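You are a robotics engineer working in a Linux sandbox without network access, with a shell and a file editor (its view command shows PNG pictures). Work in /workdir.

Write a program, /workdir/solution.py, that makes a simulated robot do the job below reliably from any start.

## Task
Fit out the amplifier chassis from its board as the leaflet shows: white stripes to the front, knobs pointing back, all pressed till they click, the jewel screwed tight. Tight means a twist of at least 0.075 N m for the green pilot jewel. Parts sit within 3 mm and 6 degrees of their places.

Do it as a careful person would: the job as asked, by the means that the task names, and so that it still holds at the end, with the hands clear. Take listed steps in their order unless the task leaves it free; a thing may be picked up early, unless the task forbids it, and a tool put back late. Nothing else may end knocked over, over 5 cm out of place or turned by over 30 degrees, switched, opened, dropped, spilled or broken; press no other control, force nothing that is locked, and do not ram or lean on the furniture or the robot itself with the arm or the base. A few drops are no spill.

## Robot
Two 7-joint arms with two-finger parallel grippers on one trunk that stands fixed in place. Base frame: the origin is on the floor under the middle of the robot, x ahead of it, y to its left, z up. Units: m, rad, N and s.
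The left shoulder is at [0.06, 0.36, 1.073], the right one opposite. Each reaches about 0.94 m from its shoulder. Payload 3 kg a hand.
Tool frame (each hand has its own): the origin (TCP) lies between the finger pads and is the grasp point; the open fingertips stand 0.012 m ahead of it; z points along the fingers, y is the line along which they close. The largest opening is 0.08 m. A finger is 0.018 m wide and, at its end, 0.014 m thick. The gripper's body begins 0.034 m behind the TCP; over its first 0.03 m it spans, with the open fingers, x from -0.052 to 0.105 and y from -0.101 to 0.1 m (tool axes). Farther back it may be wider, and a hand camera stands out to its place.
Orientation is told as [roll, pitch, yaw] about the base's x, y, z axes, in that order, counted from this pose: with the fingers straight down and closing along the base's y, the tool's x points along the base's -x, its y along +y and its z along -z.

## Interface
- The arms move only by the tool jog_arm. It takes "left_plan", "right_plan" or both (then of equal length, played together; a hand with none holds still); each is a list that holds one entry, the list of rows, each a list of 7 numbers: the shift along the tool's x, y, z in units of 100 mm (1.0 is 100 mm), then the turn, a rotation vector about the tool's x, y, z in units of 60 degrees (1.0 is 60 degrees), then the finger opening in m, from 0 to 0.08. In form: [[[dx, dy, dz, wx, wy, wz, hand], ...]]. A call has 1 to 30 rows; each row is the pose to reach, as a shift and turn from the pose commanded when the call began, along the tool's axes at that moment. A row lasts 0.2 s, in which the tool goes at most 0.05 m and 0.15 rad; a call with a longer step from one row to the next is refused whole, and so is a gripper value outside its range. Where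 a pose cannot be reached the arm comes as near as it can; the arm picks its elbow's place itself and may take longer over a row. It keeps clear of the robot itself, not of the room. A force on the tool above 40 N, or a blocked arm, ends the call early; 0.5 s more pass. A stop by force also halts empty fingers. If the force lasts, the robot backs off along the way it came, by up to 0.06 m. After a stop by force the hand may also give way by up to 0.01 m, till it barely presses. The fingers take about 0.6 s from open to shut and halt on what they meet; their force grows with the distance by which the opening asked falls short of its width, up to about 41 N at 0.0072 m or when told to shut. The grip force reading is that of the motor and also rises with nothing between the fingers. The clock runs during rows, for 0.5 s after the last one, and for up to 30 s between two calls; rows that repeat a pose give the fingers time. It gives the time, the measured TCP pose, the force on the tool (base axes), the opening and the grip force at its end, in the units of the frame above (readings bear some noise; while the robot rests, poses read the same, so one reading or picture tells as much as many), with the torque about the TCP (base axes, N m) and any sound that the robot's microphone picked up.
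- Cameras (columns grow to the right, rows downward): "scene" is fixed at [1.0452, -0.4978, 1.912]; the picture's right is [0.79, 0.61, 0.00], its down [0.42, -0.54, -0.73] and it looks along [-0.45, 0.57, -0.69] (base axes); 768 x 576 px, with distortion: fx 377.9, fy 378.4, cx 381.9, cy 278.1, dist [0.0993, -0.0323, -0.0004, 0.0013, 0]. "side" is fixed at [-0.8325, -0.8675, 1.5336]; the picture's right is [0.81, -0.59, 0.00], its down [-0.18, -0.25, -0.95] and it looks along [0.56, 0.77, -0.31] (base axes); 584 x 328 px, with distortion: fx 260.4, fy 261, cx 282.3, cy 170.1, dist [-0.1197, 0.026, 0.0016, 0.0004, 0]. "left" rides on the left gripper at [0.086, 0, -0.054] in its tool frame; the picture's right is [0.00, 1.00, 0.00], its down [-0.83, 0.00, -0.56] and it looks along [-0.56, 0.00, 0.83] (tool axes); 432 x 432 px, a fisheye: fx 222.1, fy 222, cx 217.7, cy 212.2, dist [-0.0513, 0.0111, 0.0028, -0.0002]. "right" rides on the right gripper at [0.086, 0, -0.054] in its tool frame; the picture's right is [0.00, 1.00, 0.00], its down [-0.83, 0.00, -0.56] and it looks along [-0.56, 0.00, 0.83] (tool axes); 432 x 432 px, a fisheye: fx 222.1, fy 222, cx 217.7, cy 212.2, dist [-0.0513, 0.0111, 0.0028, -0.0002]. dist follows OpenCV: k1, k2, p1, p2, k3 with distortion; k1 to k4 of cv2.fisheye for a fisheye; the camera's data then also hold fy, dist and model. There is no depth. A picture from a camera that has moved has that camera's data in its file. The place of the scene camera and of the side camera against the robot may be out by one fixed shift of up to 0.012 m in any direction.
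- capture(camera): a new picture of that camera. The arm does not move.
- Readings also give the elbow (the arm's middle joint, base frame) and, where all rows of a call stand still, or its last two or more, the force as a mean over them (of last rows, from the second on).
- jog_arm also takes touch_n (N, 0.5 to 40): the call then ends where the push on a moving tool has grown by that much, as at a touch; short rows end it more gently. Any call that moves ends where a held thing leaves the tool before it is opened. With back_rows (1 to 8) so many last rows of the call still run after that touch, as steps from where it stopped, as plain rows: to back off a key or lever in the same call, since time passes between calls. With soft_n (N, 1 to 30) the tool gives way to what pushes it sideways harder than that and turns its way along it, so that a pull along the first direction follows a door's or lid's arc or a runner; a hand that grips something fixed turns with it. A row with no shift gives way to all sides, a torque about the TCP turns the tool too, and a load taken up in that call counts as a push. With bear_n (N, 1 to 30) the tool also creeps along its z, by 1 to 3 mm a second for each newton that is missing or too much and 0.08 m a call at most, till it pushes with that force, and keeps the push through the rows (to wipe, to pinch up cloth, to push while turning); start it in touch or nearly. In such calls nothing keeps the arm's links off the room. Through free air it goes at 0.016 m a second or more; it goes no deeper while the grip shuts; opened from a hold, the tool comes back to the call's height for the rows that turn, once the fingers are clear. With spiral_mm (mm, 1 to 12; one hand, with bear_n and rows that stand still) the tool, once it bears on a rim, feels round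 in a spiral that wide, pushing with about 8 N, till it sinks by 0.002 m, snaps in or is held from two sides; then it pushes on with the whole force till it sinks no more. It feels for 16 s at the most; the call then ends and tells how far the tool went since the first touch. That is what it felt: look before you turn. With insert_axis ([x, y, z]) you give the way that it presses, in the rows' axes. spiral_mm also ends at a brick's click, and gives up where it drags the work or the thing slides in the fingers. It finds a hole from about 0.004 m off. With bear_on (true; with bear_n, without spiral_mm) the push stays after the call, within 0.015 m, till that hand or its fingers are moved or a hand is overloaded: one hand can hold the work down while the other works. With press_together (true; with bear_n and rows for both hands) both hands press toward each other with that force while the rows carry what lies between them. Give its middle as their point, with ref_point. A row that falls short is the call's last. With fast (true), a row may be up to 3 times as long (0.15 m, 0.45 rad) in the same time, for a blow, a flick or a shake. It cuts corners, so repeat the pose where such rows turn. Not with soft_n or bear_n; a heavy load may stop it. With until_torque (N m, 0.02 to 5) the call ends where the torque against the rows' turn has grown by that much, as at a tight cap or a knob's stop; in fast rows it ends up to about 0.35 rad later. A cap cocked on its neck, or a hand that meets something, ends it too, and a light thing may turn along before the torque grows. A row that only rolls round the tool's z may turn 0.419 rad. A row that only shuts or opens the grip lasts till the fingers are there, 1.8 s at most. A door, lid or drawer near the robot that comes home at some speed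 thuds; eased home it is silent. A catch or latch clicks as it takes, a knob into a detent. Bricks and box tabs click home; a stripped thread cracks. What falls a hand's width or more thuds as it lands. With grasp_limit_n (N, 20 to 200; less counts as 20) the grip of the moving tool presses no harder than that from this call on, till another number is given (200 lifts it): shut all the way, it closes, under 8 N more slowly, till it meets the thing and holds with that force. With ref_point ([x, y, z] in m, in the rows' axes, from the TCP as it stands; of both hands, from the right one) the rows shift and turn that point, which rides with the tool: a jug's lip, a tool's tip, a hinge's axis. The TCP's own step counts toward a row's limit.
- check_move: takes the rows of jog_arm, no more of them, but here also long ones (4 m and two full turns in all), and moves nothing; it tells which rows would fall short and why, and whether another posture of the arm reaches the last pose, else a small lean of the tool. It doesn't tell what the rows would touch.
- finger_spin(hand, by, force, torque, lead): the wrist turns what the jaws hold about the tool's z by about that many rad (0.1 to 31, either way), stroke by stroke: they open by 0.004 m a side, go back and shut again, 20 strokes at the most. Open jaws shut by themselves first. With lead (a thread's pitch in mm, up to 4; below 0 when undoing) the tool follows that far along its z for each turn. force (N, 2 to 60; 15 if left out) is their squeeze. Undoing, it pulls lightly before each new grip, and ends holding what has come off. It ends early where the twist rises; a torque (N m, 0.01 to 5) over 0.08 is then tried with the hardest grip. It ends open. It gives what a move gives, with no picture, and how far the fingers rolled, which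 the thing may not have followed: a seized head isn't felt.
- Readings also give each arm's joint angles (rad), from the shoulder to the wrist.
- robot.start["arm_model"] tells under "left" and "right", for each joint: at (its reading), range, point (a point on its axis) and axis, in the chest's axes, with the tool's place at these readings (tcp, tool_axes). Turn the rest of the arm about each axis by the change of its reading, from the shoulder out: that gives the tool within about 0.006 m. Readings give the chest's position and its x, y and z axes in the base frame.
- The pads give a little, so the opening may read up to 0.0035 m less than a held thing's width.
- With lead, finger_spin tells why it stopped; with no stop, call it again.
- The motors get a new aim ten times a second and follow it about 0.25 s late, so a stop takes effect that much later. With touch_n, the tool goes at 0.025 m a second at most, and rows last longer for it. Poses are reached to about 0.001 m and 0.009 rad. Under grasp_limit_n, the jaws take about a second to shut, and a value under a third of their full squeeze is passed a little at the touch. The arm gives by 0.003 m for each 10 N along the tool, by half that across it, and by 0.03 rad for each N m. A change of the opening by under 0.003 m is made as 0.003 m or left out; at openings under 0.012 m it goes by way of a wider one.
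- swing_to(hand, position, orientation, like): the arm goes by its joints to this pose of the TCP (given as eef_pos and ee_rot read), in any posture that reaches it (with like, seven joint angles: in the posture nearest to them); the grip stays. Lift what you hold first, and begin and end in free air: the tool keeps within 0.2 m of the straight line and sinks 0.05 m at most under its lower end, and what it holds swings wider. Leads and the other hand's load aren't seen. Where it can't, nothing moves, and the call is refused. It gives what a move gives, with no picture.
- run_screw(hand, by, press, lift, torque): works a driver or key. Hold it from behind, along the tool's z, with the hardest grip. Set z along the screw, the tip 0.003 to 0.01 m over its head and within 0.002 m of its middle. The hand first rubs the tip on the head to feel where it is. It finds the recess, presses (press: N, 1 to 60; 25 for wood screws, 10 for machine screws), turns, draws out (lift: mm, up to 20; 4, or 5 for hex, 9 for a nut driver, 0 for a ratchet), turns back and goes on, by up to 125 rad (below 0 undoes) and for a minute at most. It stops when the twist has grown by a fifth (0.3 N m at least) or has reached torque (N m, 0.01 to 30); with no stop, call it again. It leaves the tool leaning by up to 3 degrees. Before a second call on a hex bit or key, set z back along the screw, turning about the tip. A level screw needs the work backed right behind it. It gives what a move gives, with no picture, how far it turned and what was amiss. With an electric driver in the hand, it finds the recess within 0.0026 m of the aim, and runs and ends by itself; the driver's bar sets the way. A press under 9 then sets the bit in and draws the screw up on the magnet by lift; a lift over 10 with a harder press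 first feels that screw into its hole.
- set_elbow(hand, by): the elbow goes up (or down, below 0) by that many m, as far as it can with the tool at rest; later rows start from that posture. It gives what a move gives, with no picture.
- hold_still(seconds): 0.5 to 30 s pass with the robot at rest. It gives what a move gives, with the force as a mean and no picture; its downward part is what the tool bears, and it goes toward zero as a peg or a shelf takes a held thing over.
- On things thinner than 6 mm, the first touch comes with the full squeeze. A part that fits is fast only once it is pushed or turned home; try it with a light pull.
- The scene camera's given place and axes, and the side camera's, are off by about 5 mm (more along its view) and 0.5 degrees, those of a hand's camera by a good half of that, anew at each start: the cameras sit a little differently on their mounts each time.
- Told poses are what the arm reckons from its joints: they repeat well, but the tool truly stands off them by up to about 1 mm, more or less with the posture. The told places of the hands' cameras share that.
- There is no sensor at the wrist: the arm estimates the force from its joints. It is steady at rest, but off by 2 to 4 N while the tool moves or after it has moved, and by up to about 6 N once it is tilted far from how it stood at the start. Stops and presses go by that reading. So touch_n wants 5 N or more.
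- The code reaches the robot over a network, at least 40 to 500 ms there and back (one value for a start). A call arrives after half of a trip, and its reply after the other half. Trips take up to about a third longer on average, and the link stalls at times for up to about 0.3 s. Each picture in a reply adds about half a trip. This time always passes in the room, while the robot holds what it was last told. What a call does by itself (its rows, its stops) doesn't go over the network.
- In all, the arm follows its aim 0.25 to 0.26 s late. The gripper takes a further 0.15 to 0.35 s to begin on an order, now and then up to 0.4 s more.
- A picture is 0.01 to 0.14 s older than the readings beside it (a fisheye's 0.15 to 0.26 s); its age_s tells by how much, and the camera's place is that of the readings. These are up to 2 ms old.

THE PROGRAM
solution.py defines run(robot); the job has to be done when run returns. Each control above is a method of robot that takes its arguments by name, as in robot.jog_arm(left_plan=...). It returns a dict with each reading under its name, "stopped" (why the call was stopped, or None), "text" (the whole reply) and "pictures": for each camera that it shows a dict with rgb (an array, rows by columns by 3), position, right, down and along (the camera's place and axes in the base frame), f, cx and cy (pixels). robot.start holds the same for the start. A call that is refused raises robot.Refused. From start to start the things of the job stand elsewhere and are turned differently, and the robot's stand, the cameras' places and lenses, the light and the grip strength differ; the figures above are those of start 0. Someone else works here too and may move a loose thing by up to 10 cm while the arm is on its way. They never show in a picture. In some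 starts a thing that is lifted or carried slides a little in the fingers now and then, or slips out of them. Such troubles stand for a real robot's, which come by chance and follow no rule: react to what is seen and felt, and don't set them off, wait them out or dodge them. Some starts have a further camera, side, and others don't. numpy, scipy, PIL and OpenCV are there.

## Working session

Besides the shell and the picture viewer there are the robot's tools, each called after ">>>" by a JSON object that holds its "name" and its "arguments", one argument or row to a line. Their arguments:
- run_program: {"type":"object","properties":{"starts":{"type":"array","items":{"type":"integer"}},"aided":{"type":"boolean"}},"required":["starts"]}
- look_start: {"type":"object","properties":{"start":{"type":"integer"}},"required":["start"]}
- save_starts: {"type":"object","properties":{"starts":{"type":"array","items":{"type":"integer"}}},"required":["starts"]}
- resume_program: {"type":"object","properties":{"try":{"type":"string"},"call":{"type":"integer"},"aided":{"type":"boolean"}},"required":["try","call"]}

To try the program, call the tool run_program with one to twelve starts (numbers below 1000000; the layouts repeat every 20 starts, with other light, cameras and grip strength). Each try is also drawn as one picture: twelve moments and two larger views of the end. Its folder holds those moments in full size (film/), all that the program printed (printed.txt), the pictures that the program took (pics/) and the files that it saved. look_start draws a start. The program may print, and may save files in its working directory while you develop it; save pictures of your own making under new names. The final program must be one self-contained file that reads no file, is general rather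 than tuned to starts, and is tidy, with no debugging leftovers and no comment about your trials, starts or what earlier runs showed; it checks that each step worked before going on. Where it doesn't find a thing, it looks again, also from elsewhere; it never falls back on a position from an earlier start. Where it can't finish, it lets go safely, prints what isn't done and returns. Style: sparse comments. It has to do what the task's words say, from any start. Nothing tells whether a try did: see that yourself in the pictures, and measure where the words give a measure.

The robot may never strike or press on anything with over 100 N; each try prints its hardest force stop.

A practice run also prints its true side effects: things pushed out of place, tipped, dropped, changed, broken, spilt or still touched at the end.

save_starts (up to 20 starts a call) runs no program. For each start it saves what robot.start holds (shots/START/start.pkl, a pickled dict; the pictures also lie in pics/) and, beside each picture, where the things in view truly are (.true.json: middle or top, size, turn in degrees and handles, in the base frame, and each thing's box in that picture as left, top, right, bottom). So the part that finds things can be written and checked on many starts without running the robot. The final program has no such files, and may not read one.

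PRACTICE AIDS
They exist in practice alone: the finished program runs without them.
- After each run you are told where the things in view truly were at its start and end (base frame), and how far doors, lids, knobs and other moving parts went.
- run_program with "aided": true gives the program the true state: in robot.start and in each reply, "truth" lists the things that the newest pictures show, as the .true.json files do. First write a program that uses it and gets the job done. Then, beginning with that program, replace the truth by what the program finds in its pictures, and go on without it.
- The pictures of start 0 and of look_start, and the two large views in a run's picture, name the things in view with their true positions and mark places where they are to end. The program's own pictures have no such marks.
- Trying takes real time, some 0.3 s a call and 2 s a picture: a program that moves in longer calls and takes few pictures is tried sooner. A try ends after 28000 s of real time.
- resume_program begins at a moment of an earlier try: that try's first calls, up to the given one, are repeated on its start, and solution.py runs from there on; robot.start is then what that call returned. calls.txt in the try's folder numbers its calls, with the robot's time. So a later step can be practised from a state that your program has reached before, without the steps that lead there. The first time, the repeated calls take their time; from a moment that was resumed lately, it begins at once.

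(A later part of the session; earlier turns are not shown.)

```bash
cd /workdir/runs; cat */log.txt | grep -a "spiral_mm" | sed 's/.*\] [0-9.]* //' | sed 's/[0-9.-]\+/N/g' | sort | uniq -c | sort -rn | head -20; cat /tmp/fp.py; cat /tmp/fp2.py; cat /tmp/ih2.py; ls 027_start21 | head -20
```

```text
     25 the right tool went since the first touch: [N, N, N] heard: snap stopped in row N (right hand): it sank and bears again, or is held from two 
     10 the left tool went since the first touch: [N, N, N] stopped in row N (left hand): it sank and bears again, or is held from two  
     10 the left tool went since the first touch: [N, N, N] heard: snap stopped in row N (left hand): it sank and bears again, or is held from two  
      5 the left tool went since the first touch: [N, N, N] 
      3 the right tool went since the first touch: [N, N, N] stopped in row N (right hand): it sank and bears again, or is held from two 
      3 the right tool went since the first touch: [N, N, N] 
import sys; sys.path.insert(0,'/workdir/dev')
from h import *
from multiprocessing import Pool
def one(f):
    d=os.path.dirname(f); n=int(f[-6:-3]); s,cams=restore(f)
    views=[ld(f'{d}/v{k:03d}.pkl',cams) for k in range(n-2,n+1)]
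    s0,_=restore(d+'/s014.pk'); truth0=ld(f'{d}/v014.pkl',cams).r['truth']+ld(f'{d}/v011.pkl',cams).r['truth']
    bodies=[outline(k,seat,UP) for k,seat,_,_ in true_parts({'truth':truth0})]
    blank=[ld(f'{d}/v{k:03d}.pkl',cams).without(bodies) for k in range(3,15)]
    truth=[t for v in views for t in v.r['truth']]
    centre=s.chassis.local(np.mean([v.p for v in views],0))[:2]+[0.03,0]
    spots=plan_grid(0.12,0.12,0.004).reshape(-1,3)+[*centre,0]; spots=spots[inside(spots,BOARD[0],np.add(BOARD[1],0.05))]
    o=[]
    for kind in {p.kind for p in s.parts if not p.known}:
        masked=s.masked(views)
        for side_on in (False,True):
            poses=s.lying(kind,spots) if side_on else s.standing(kind,spots)
            for seat,axis in hunt(kind,masked,*poses,8 if side_on else 3):
                shifts,leans=(np.eye(3),0.08*ring(axis,rad([0,90]))) if side_on else (np.eye(3)[:2],())
                sc,seat,axis=refine(kind,masked,seat,axis,0.002*shifts,leans,kind.height/2,colour_weight=1)
                mid=seat+axis*(kind.height-kind.pins)/2
                err=min([np.linalg.norm(mid-t['centre']) for t in truth if t['name']==NAMES[kind]],default=9)
                ev=np.array([[x[0] for x in evidence(kind,v,seat[None],axis[None])] for v in masked])
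                near=sorted(blank,key=lambda v:np.linalg.norm(v.eye-mid))[:4]
                bl=np.array([[x[0] for x in evidence(kind,v,seat[None],axis[None])] for v in near])
                o.append((os.path.basename(d)[9:]+'/'+str(n),kind.name,side_on,sc,err*1000,ev,bl,seat,axis))
    return o
if __name__=='__main__':
    fs=[]
    for d in sorted(glob.glob('/workdir/runs/027*')):
        L=[f for f in sorted(glob.glob(d+'/s*.pk')) if int(f[-6:-3])>14]; seen={}
        for f in L:
            key=tuple(sorted(p.kind.name for p in restore(f)[0].parts if not p.known)); seen[key]=seen.get(key,0)+1
            if key and seen[key]<=2: fs.append(f)
    R=sum(Pool(2).map(one,fs,1),[]); pickle.dump(R,open('/tmp/fp.pk','wb')); print(len(fs))
import pickle,numpy as np
np.set_printoptions(precision=2,suppress=True,linewidth=200)
R=pickle.load(open('/tmp/fp.pk','rb'))
w=lambda e:(e[:,:2].T@e[:,2])/max(e[:,2].sum(),1e-9)
for k in sorted({r[1] for r in R}):
    T=[r for r in R if r[1]==k and r[4]<5]; F=sorted([r for r in R if r[1]==k and r[4]>12],key=lambda r:-r[3])[:6]
    print('==',k)
    for tag,L in (('T',sorted(T,key=lambda r:r[3])[:7]),('F',F)):
        for r in L: print(tag,r[0],'L' if r[2] else 'S',f'{r[3]:.2f} err {r[4]:.0f} e/c',w(r[5]),'edges',r[5][:,0],'share',r[5][:,2].round(1),'blank',w(r[6]))
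import sys; sys.path.insert(0,'/workdir/dev')
from h import *
from multiprocessing import Pool
def one(d):
    s,cams=restore(d+'/end.pk'); o=[]
    for f in sorted(glob.glob(d+'/v*.pkl')):
        r=pickle.load(open(f,'rb'))
        if r.get('tag')!='inspect' or not r.get('truth'): continue
        v=ld(f,cams); pose=v.pose
        ts=[t for t in r['truth'] if t['name'] in KINDS]
        t=min(ts,key=lambda t:np.linalg.norm(np.array(t['centre'])-pose[:3])); k=KINDS[t['name']]
        if abs(pose[4])>1 or t['tilt']>8: continue
        l0=Load.held_at(pose,Part(k),pose[:3]-k.grip*UP,UP); t0=time.time(); l=in_hand(v,pose,l0); t0=time.time()-t0
        seat,axis=l.at(pose); e=(seat+axis*(k.height-k.pins)/2-t['centre'])*1000; e0=(l0.at(pose)[0]+UP*(k.height-k.pins)/2-t['centre'])*1000
        if np.abs(l.seat-l0.seat).max()>1e-6 or np.abs(e).max()>2.5: print(os.path.basename(d)[9:],os.path.basename(f)[:4],k.name,'before',e0.round(1),'after',e.round(1),'lean',np.degrees(np.arccos(min(axis[2],1))).round(),'true',t['tilt'],f'{t0:.1f}s')
        o.append(1)
    return len(o)
if __name__=='__main__':
    print(sum(Pool(2).map(one,sorted(glob.glob('/workdir/runs/027*')+glob.glob('/workdir/runs/019*')))))
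calls.txt
end.pk
film
film.png
log.txt
pics
printed.txt
s011.pk
s014.pk
s026.pk
s041.pk
s051.pk
solution.py
u041.pk
v001.pkl
v002.pkl
v003.pkl
v004.pkl
v005.pkl
v006.pkl
```

```bash
cd /workdir/dev; python3 /tmp/fp2.py | cut -c1-150; python3 /tmp/ih2.py; grep -a -h "spiral_mm" /workdir/runs/0[23]*/log.txt | grep -v snap | cut -c1-260 | head -20
```

```text
== filter can
T 30/65 L 0.52 err 3 e/c [0.05 0.47] edges [0.05 0.04 0.06] share [0.9 0.9 1. ] blank [0.01 0.  ]
T 28/61 L 1.03 err 2 e/c [0.52 0.51] edges [0.59 0.56 0.42] share [1. 1. 1.] blank [0.01 0.09]
T 25/115 L 1.09 err 3 e/c [0.53 0.55] edges [0.61 0.56 0.43] share [1. 1. 1.] blank [-0.01  0.06]
T 30/65 L 1.14 err 0 e/c [0.53 0.6 ] edges [0.54 0.57 0.49] share [1.  0.9 1. ] blank [0.01 0.  ]
T 30/77 S 1.15 err 1 e/c [0.59 0.56] edges [0.6  0.59 0.58] share [1. 1. 1.] blank [0.05 0.01]
T 28/98 S 1.18 err 1 e/c [0.56 0.62] edges [0.53 0.56 0.59] share [1. 1. 1.] blank [0.08 0.04]
T 25/111 S 1.25 err 1 e/c [0.6  0.66] edges [0.58 0.6  0.61] share [1. 1. 1.] blank [0.12 0.08]
F 30/65 L 0.93 err 18 e/c [0.47 0.45] edges [0.48 0.49 0.45] share [1.  0.9 1. ] blank [0.01 0.  ]
F 25/115 L 0.87 err 179 e/c [0.28 0.59] edges [0.26 0.04 0.42] share [1.  0.6 1. ] blank [-0.04  0.34]
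F 25/115 L 0.83 err 19 e/c [0.47 0.36] edges [0.54 0.47 0.41] share [1. 1. 1.] blank [-0.02  0.02]
F 28/61 L 0.78 err 19 e/c [0.44 0.34] edges [0.5  0.42 0.41] share [1. 1. 1.] blank [0.02 0.04]
F 28/98 L 0.77 err 245 e/c [0.17 0.6 ] edges [-0.11 -0.17  0.24] share [0.1 0.1 1. ] blank [-0.06  0.13]
F 30/65 L 0.76 err 228 e/c [0.18 0.58] edges [0.16 0.04 0.28] share [1.  0.6 1. ] blank [-0.01  0.4 ]
== knob
T 30/23 L 0.50 err 3 e/c [0.23 0.27] edges [0.21 0.21 0.29] share [0.5 0.3 0.3] blank [0.19 0.15]
T 21/26 L 0.65 err 5 e/c [0.08 0.57] edges [0.13 0.07 0.03] share [1. 1. 1.] blank [-0.    0.09]
T 30/23 S 0.74 err 2 e/c [0.53 0.21] edges [0.6  0.53 0.48] share [0.3 0.4 0.4] blank [0.53 0.33]
T 28/26 L 0.75 err 2 e/c [0.25 0.5 ] edges [0.26 0.24 0.25] share [1. 1. 1.] blank [0.07 0.2 ]
T 28/26 L 0.77 err 0 e/c [0.25 0.52] edges [0.27 0.22 0.26] share [1. 1. 1.] blank [0.09 0.18]
T 28/26 L 0.79 err 2 e/c [0.25 0.54] edges [0.33 0.22 0.21] share [1. 1. 1.] blank [0.11 0.21]
T 28/26 L 0.79 err 1 e/c [0.24 0.55] edges [0.27 0.19 0.27] share [1. 1. 1.] blank [0.07 0.19]
F 24/85 L 0.69 err 65 e/c [0.11 0.58] edges [0.17 0.13 0.02] share [1. 1. 1.] blank [-0.01  0.09]
F 24/85 S 0.64 err 67 e/c [0.1  0.54] edges [-0.04  0.16  0.18] share [1. 1. 1.] blank [0.03 0.09]
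F 24/85 S 0.53 err 57 e/c [0.13 0.4 ] edges [0.18 0.1  0.11] share [1. 1. 1.] blank [0.01 0.09]
F 30/23 L 0.52 err 13 e/c [0.08 0.45] edges [0.08 0.04 0.12] share [1.  0.7 0.6] blank [-0.03  0.05]
F 25/33 L 0.48 err 156 e/c [0.17 0.3 ] edges [0.   0.21 0.13] share [0. 1. 1.] blank [-0.04  0.16]
F 30/23 S 0.46 err 94 e/c [0.29 0.17] edges [0.45 0.   0.23] share [0.4 0.  0.9] blank [-0.03  0.19]
== power valve
T 29/41 L 0.95 err 3 e/c [0.29 0.66] edges [0.3  0.25 0.32] share [0.8 1.  0.9] blank [0.06 0.05]
T 27/41 L 1.00 err 4 e/c [0.25 0.75] edges [0.24 0.24 0.27] share [0.7 1.  0.9] blank [0.04 0.03]
T 20/44 L 1.00 err 3 e/c [0.29 0.71] edges [0.3  0.39 0.18] share [0.8 1.  1. ] blank [0.08 0.08]
T 31/49 L 1.03 err 2 e/c [0.24 0.78] edges [0.27 0.26 0.2 ] share [0.6 0.9 0.9] blank [0.05 0.02]
T 26/41 L 1.05 err 2 e/c [0.28 0.77] edges [0.29 0.27 0.28] share [0.7 0.9 0.9] blank [0.04 0.02]
T 30/30 L 1.07 err 1 e/c [0.37 0.7 ] edges [0.4  0.38 0.33] share [1.  1.  0.9] blank [0.02 0.01]
T 30/55 S 1.08 err 1 e/c [0.43 0.65] edges [0.47 0.41 0.42] share [1. 1. 1.] blank [0.29 0.1 ]
F 23/41 L 0.88 err 13 e/c [0.2  0.68] edges [0.22 0.21 0.17] share [0.7 0.9 0.9] blank [0.04 0.04]
F 30/30 L 0.87 err 211 e/c [0.23 0.64] edges [ 0.45  0.26 -0.  ] share [1.  0.6 1. ] blank [0.   0.38]
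F 30/30 L 0.86 err 15 e/c [0.23 0.62] edges [0.26 0.2  0.25] share [0.9 0.9 0.9] blank [0.02 0.01]
F 27/41 L 0.84 err 13 e/c [0.16 0.68] edges [0.26 0.12 0.1 ] share [0.7 0.8 0.8] blank [0.01 0.03]
F 27/41 L 0.83 err 13 e/c [0.16 0.66] edges [0.18 0.14 0.17] share [0.7 1.  0.9] blank [0.02 0.04]
F 31/49 L 0.82 err 19 e/c [0.13 0.69] edges [0.23 0.11 0.07] share [0.5 0.7 0.7] blank [0.04 0.02]
== preamp valve
T 24/95 S 1.07 err 3 e/c [0.44 0.64] edges [0.5  0.41 0.38] share [1.  0.5 1. ] blank [-0.  0.]
T 26/51 L 1.07 err 2 e/c [0.36 0.72] edges [0.39 0.32 0.35] share [1.  0.8 0.8] blank [-0.03  0.  ]
T 31/59 S 1.08 err 2 e/c [0.49 0.6 ] edges [0.52 0.5  0.43] share [1. 1. 1.] blank [-0.01  0.37]
T 22/51 S 1.10 err 3 e/c [0.41 0.69] edges [0.37 0.44 0.42] share [1. 1. 1.] blank [-0.01  0.32]
T 20/54 S 1.10 err 2 e/c [0.45 0.65] edges [0.43 0.48 0.45] share [1. 1. 1.] blank [0.   0.45]
T 29/51 S 1.11 err 3 e/c [0.5  0.61] edges [0.49 0.49 0.51] share [1. 1. 1.] blank [-0.02  0.39]
T 27/51 S 1.11 err 2 e/c [0.48 0.63] edges [0.51 0.48 0.44] share [1. 1. 1.] blank [-0.    0.42]
F 31/59 L 0.97 err 114 e/c [0.2  0.77] edges [0.26 0.13 0.2 ] share [1. 1. 1.] blank [0.12 0.75]
F 31/59 L 0.96 err 115 e/c [0.18 0.78] edges [0.21 0.12 0.2 ] share [1. 1. 1.] blank [0.14 0.73]
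F 23/51 L 0.95 err 14 e/c [0.23 0.72] edges [0.22 0.26 0.21] share [1.  1.  0.9] blank [0.01 0.65]
F 31/59 L 0.95 err 137 e/c [0.15 0.8 ] edges [0.24 0.07 0.17] share [0.8 1.  1. ] blank [0.12 0.77]
F 31/59 L 0.95 err 81 e/c [0.17 0.78] edges [0.18 0.14 0.19] share [1. 1. 1.] blank [0.14 0.75]
F 20/54 L 0.94 err 95 e/c [0.15 0.8 ] edges [0.22 0.08 0.14] share [1. 1. 1.] blank [0.1  0.75]
== rectifier
T 28/41 L 0.80 err 2 e/c [0.19 0.61] edges [0.25 0.21 0.13] share [1. 1. 1.] blank [0.01 0.03]
T 25/104 S 0.90 err 1 e/c [0.3  0.59] edges [0.31 0.32 0.28] share [1. 1. 1.] blank [0.1  0.09]
T 24/85 L 1.05 err 1 e/c [0.35 0.7 ] edges [0.42 0.35 0.29] share [1. 1. 1.] blank [0.03 0.05]
F 24/85 L 0.72 err 187 e/c [0.04 0.69] edges [ 0.03 -0.03  0.08] share [0.3 0.4 0.7] blank [0.   0.44]
F 24/85 L 0.67 err 177 e/c [0.16 0.51] edges [0.1  0.19 0.17] share [0.6 0.7 0.8] blank [0.02 0.32]
F 24/85 L 0.67 err 32 e/c [0.2  0.47] edges [0.21 0.22 0.16] share [1. 1. 1.] blank [-0.    0.04]
F 24/85 L 0.65 err 180 e/c [0.05 0.6 ] edges [ 0.05 -0.    0.08] share [0.4 0.5 0.7] blank [-0.01  0.35]
F 28/41 L 0.64 err 200 e/c [0.17 0.47] edges [0.1  0.21 0.18] share [0.6 0.7 0.8] blank [0.04 0.27]
F 28/41 L 0.63 err 207 e/c [0.06 0.57] edges [0.08 0.04 0.06] share [0.5 0.4 0.7] blank [0.01 0.39]
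== shield
T 30/104 L 0.92 err 1 e/c [0.45 0.47] edges [0.43 0.43 0.49] share [1. 1. 1.] blank [0.   0.02]
T 30/104 L 0.93 err 1 e/c [0.46 0.47] edges [0.43 0.42 0.52] share [1. 1. 1.] blank [0.01 0.02]
T 28/125 L 0.94 err 1 e/c [0.37 0.57] edges [0.31 0.39 0.42] share [1.  1.  0.9] blank [0.02 0.01]
T 25/161 S 0.99 err 1 e/c [0.37 0.62] edges [0.38 0.36 0.36] share [0.9 0.9 1. ] blank [-0.    0.33]
T 28/125 L 1.03 err 1 e/c [0.41 0.62] edges [0.38 0.46 0.4 ] share [1.  1.  0.8] blank [0.01 0.03]
T 25/152 L 1.12 err 1 e/c [0.45 0.68] edges [0.44 0.43 0.47] share [1. 1. 1.] blank [0.   0.03]
T 25/152 L 1.18 err 1 e/c [0.47 0.71] edges [0.48 0.47 0.47] share [1. 1. 1.] blank [0.   0.04]
F 25/161 L 0.84 err 78 e/c [0.3  0.54] edges [0.28 0.34 0.28] share [1. 1. 1.] blank [0.22 0.55]
F 25/161 L 0.83 err 74 e/c [0.28 0.54] edges [0.28 0.3  0.28] share [1. 1. 1.] blank [0.21 0.54]
F 25/161 L 0.82 err 75 e/c [0.29 0.54] edges [0.28 0.32 0.25] share [1. 1. 1.] blank [0.17 0.51]
F 25/161 L 0.81 err 75 e/c [0.26 0.55] edges [0.23 0.27 0.28] share [1. 1. 1.] blank [0.19 0.55]
F 25/161 L 0.81 err 74 e/c [0.26 0.54] edges [0.24 0.28 0.28] share [1. 1. 1.] blank [0.21 0.54]
F 25/161 L 0.80 err 74 e/c [0.27 0.53] edges [0.26 0.3  0.24] share [1. 1. 1.] blank [0.2  0.51]
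22 v068 shield before [ 0.  -0.5 11.8] after [ 0.  -0.5 -0.2] lean 0.0 true 0 0.3s
24 v087 filter can before [ 1.4  1.  -0.1] after [-0.2  0.4 -0. ] lean 4.0 true 0 0.4s
24 v100 preamp valve before [ 0.2 -0.1 -0.2] after [-0.7 -0.1 -0.2] lean 4.0 true 0 0.2s
28 v066 filter can before [-3.3  0.   6.4] after [0.9 0.  1.7] lean 8.0 true 6 0.5s
31 v036 knob before [-0.1  0.1  2.8] after [-0.1  0.1  2.8] lean 0.0 true 1 0.0s
193
 713.6 . r {'bear_n': 30, 'spiral_mm': 4} [747.3 -85.2 996.9] [0.0, -0.7, 1.5] 0.0285 the right tool went since the first touch: [0.0013, -0.0001, -0.0086] stopped in row 3 (right hand): it sank and bears again, or is held from two 
 122.9 . l {'bear_n': 8, 'spiral_mm': 3} [697.7 159.9 963.9] [1.4, -0.8, 1.8] 0.0195 the left tool went since the first touch: [-0.0001, 0.0, 0.0] stopped in row 3 (left hand): it sank and bears again, or is held from two  
 704.0 . l {'bear_n': 30, 'spiral_mm': 4} [ 742.1  192.3 1009.5] [-0.6, 0.4, 3.2] 0.0328 the left tool went since the first touch: [0.0016, 0.0011, -0.0096] stopped in row 3 (left hand): it sank and bears again, or is held from two  
 676.1   . l {'bear_n': 8, 'spiral_mm': 4} [818.4 287.3 978.9] [1.3, 1.2, 0.6] 0.0301 the left tool went since the first touch: [-0.0068, -0.0022, -0.0126] stopped in row 3 (left hand): it sank and bears again, or is held from two  
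 963.8     . l {'bear_n': 8, 'spiral_mm': 4} [747.6 289.8 973.4] [-2.4, 0.0, 8.2] 0.0328 the left tool went since the first touch: [0.0, 0.0, 0.0] 
 989.0     . l {'bear_n': 8, 'spiral_mm': 4} [746.3 286.3 973.2] [-2.8, -0.2, 8.5] 0.0328 the left tool went since the first touch: [-0.0013, -0.0036, -0.0001] 
1008.2     . l {'bear_n': 8, 'spiral_mm': 4} [743.5 288.1 960.8] [1.1, 2.6, 1.8] 0.0328 the left tool went since the first touch: [-0.004, -0.0015, -0.0124] stopped in row 3 (left hand): it sank and bears again, or is held from two  
1043.7   . l {'bear_n': 8, 'spiral_mm': 4} [745.3 288.8 959.3] [-0.5, 0.3, 1.5] 0.0328 the left tool went since the first touch: [-0.0045, -0.0015, -0.0125] stopped in row 3 (left hand): it sank and bears again, or is held from two  
1344.1     . r {'bear_n': 8, 'spiral_mm': 4} [690.   38.2 996.4] [-0.5, -0.9, 2.2] 0.0279 the right tool went since the first touch: [-0.0052, -0.0019, -0.0159] stopped in row 3 (right hand): it sank and bears again, or is held from two 
 133.2 . l {'bear_n': 8, 'spiral_mm': 3} [697.4 159.6 967.2] [-0.2, -1.1, 2.3] 0.0192 the left tool went since the first touch: [-0.0001, 0.0, 0.0] stopped in row 3 (left hand): it sank and bears again, or is held from two  
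 124.9 . l {'bear_n': 8, 'spiral_mm': 3} [696.4 159.5 964.5] [1.4, -1.2, 1.2] 0.0197 the left tool went since the first touch: [-0.0023, -0.0008, -0.0037] stopped in row 3 (left hand): it sank and bears again, or is held from two  
 685.0 . r {'bear_n': 30, 'spiral_mm': 4} [747.1 -29.5 998.1] [-0.5, -1.5, 1.1] 0.0278 the right tool went since the first touch: [0.0008, 0.0015, -0.0085] stopped in row 3 (right hand): it sank and bears again, or is held from two 
 127.5 . l {'bear_n': 8, 'spiral_mm': 3} [697.  159.7 965.9] [1.6, -0.4, 0.7] 0.0198 the left tool went since the first touch: [0.0, 0.0, 0.0] stopped in row 3 (left hand): it sank and bears again, or is held from two  
 404.3   . l {'bear_n': 8, 'spiral_mm': 4} [825.8 291.  980.1] [0.0, -0.6, -0.2] 0.0315 the left tool went since the first touch: [0.0011, 0.001, -0.0094] stopped in row 3 (left hand): it sank and bears again, or is held from two  
 629.6 . l {'bear_n': 30, 'spiral_mm': 4} [ 814.4   23.5 1030.4] [-3.0, 0.1, 6.3] 0.0294 the left tool went since the first touch: [-0.0006, 0.0034, -0.0036] 
 788.2     . l {'bear_n': 8, 'spiral_mm': 4} [756.3 291.7 961.2] [-8.7, 0.0, 8.1] 0.0343 the left tool went since the first touch: [0.005, 0.0023, 0.0005] 
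 572.4 . l {'bear_n': 30, 'spiral_mm': 4} [ 746.5  196.8 1007.8] [0.0, -6.1, 9.0] 0.0345 the left tool went since the first touch: [0.001, 0.0038, -0.0006] 
 644.1 . r {'bear_n': 30, 'spiral_mm': 4} [746.7  25.3 993.4] [-4.8, -4.3, 11.1] 0.0201 the right tool went since the first touch: [0.0005, 0.0014, -0.0009] 
 133.6 . l {'bear_n': 8, 'spiral_mm': 3} [696.3 159.8 964.3] [-0.4, 0.5, 1.2] 0.0197 the left tool went since the first touch: [-0.002, -0.0007, -0.0038] stopped in row 3 (left hand): it sank and bears again, or is held from two  
```

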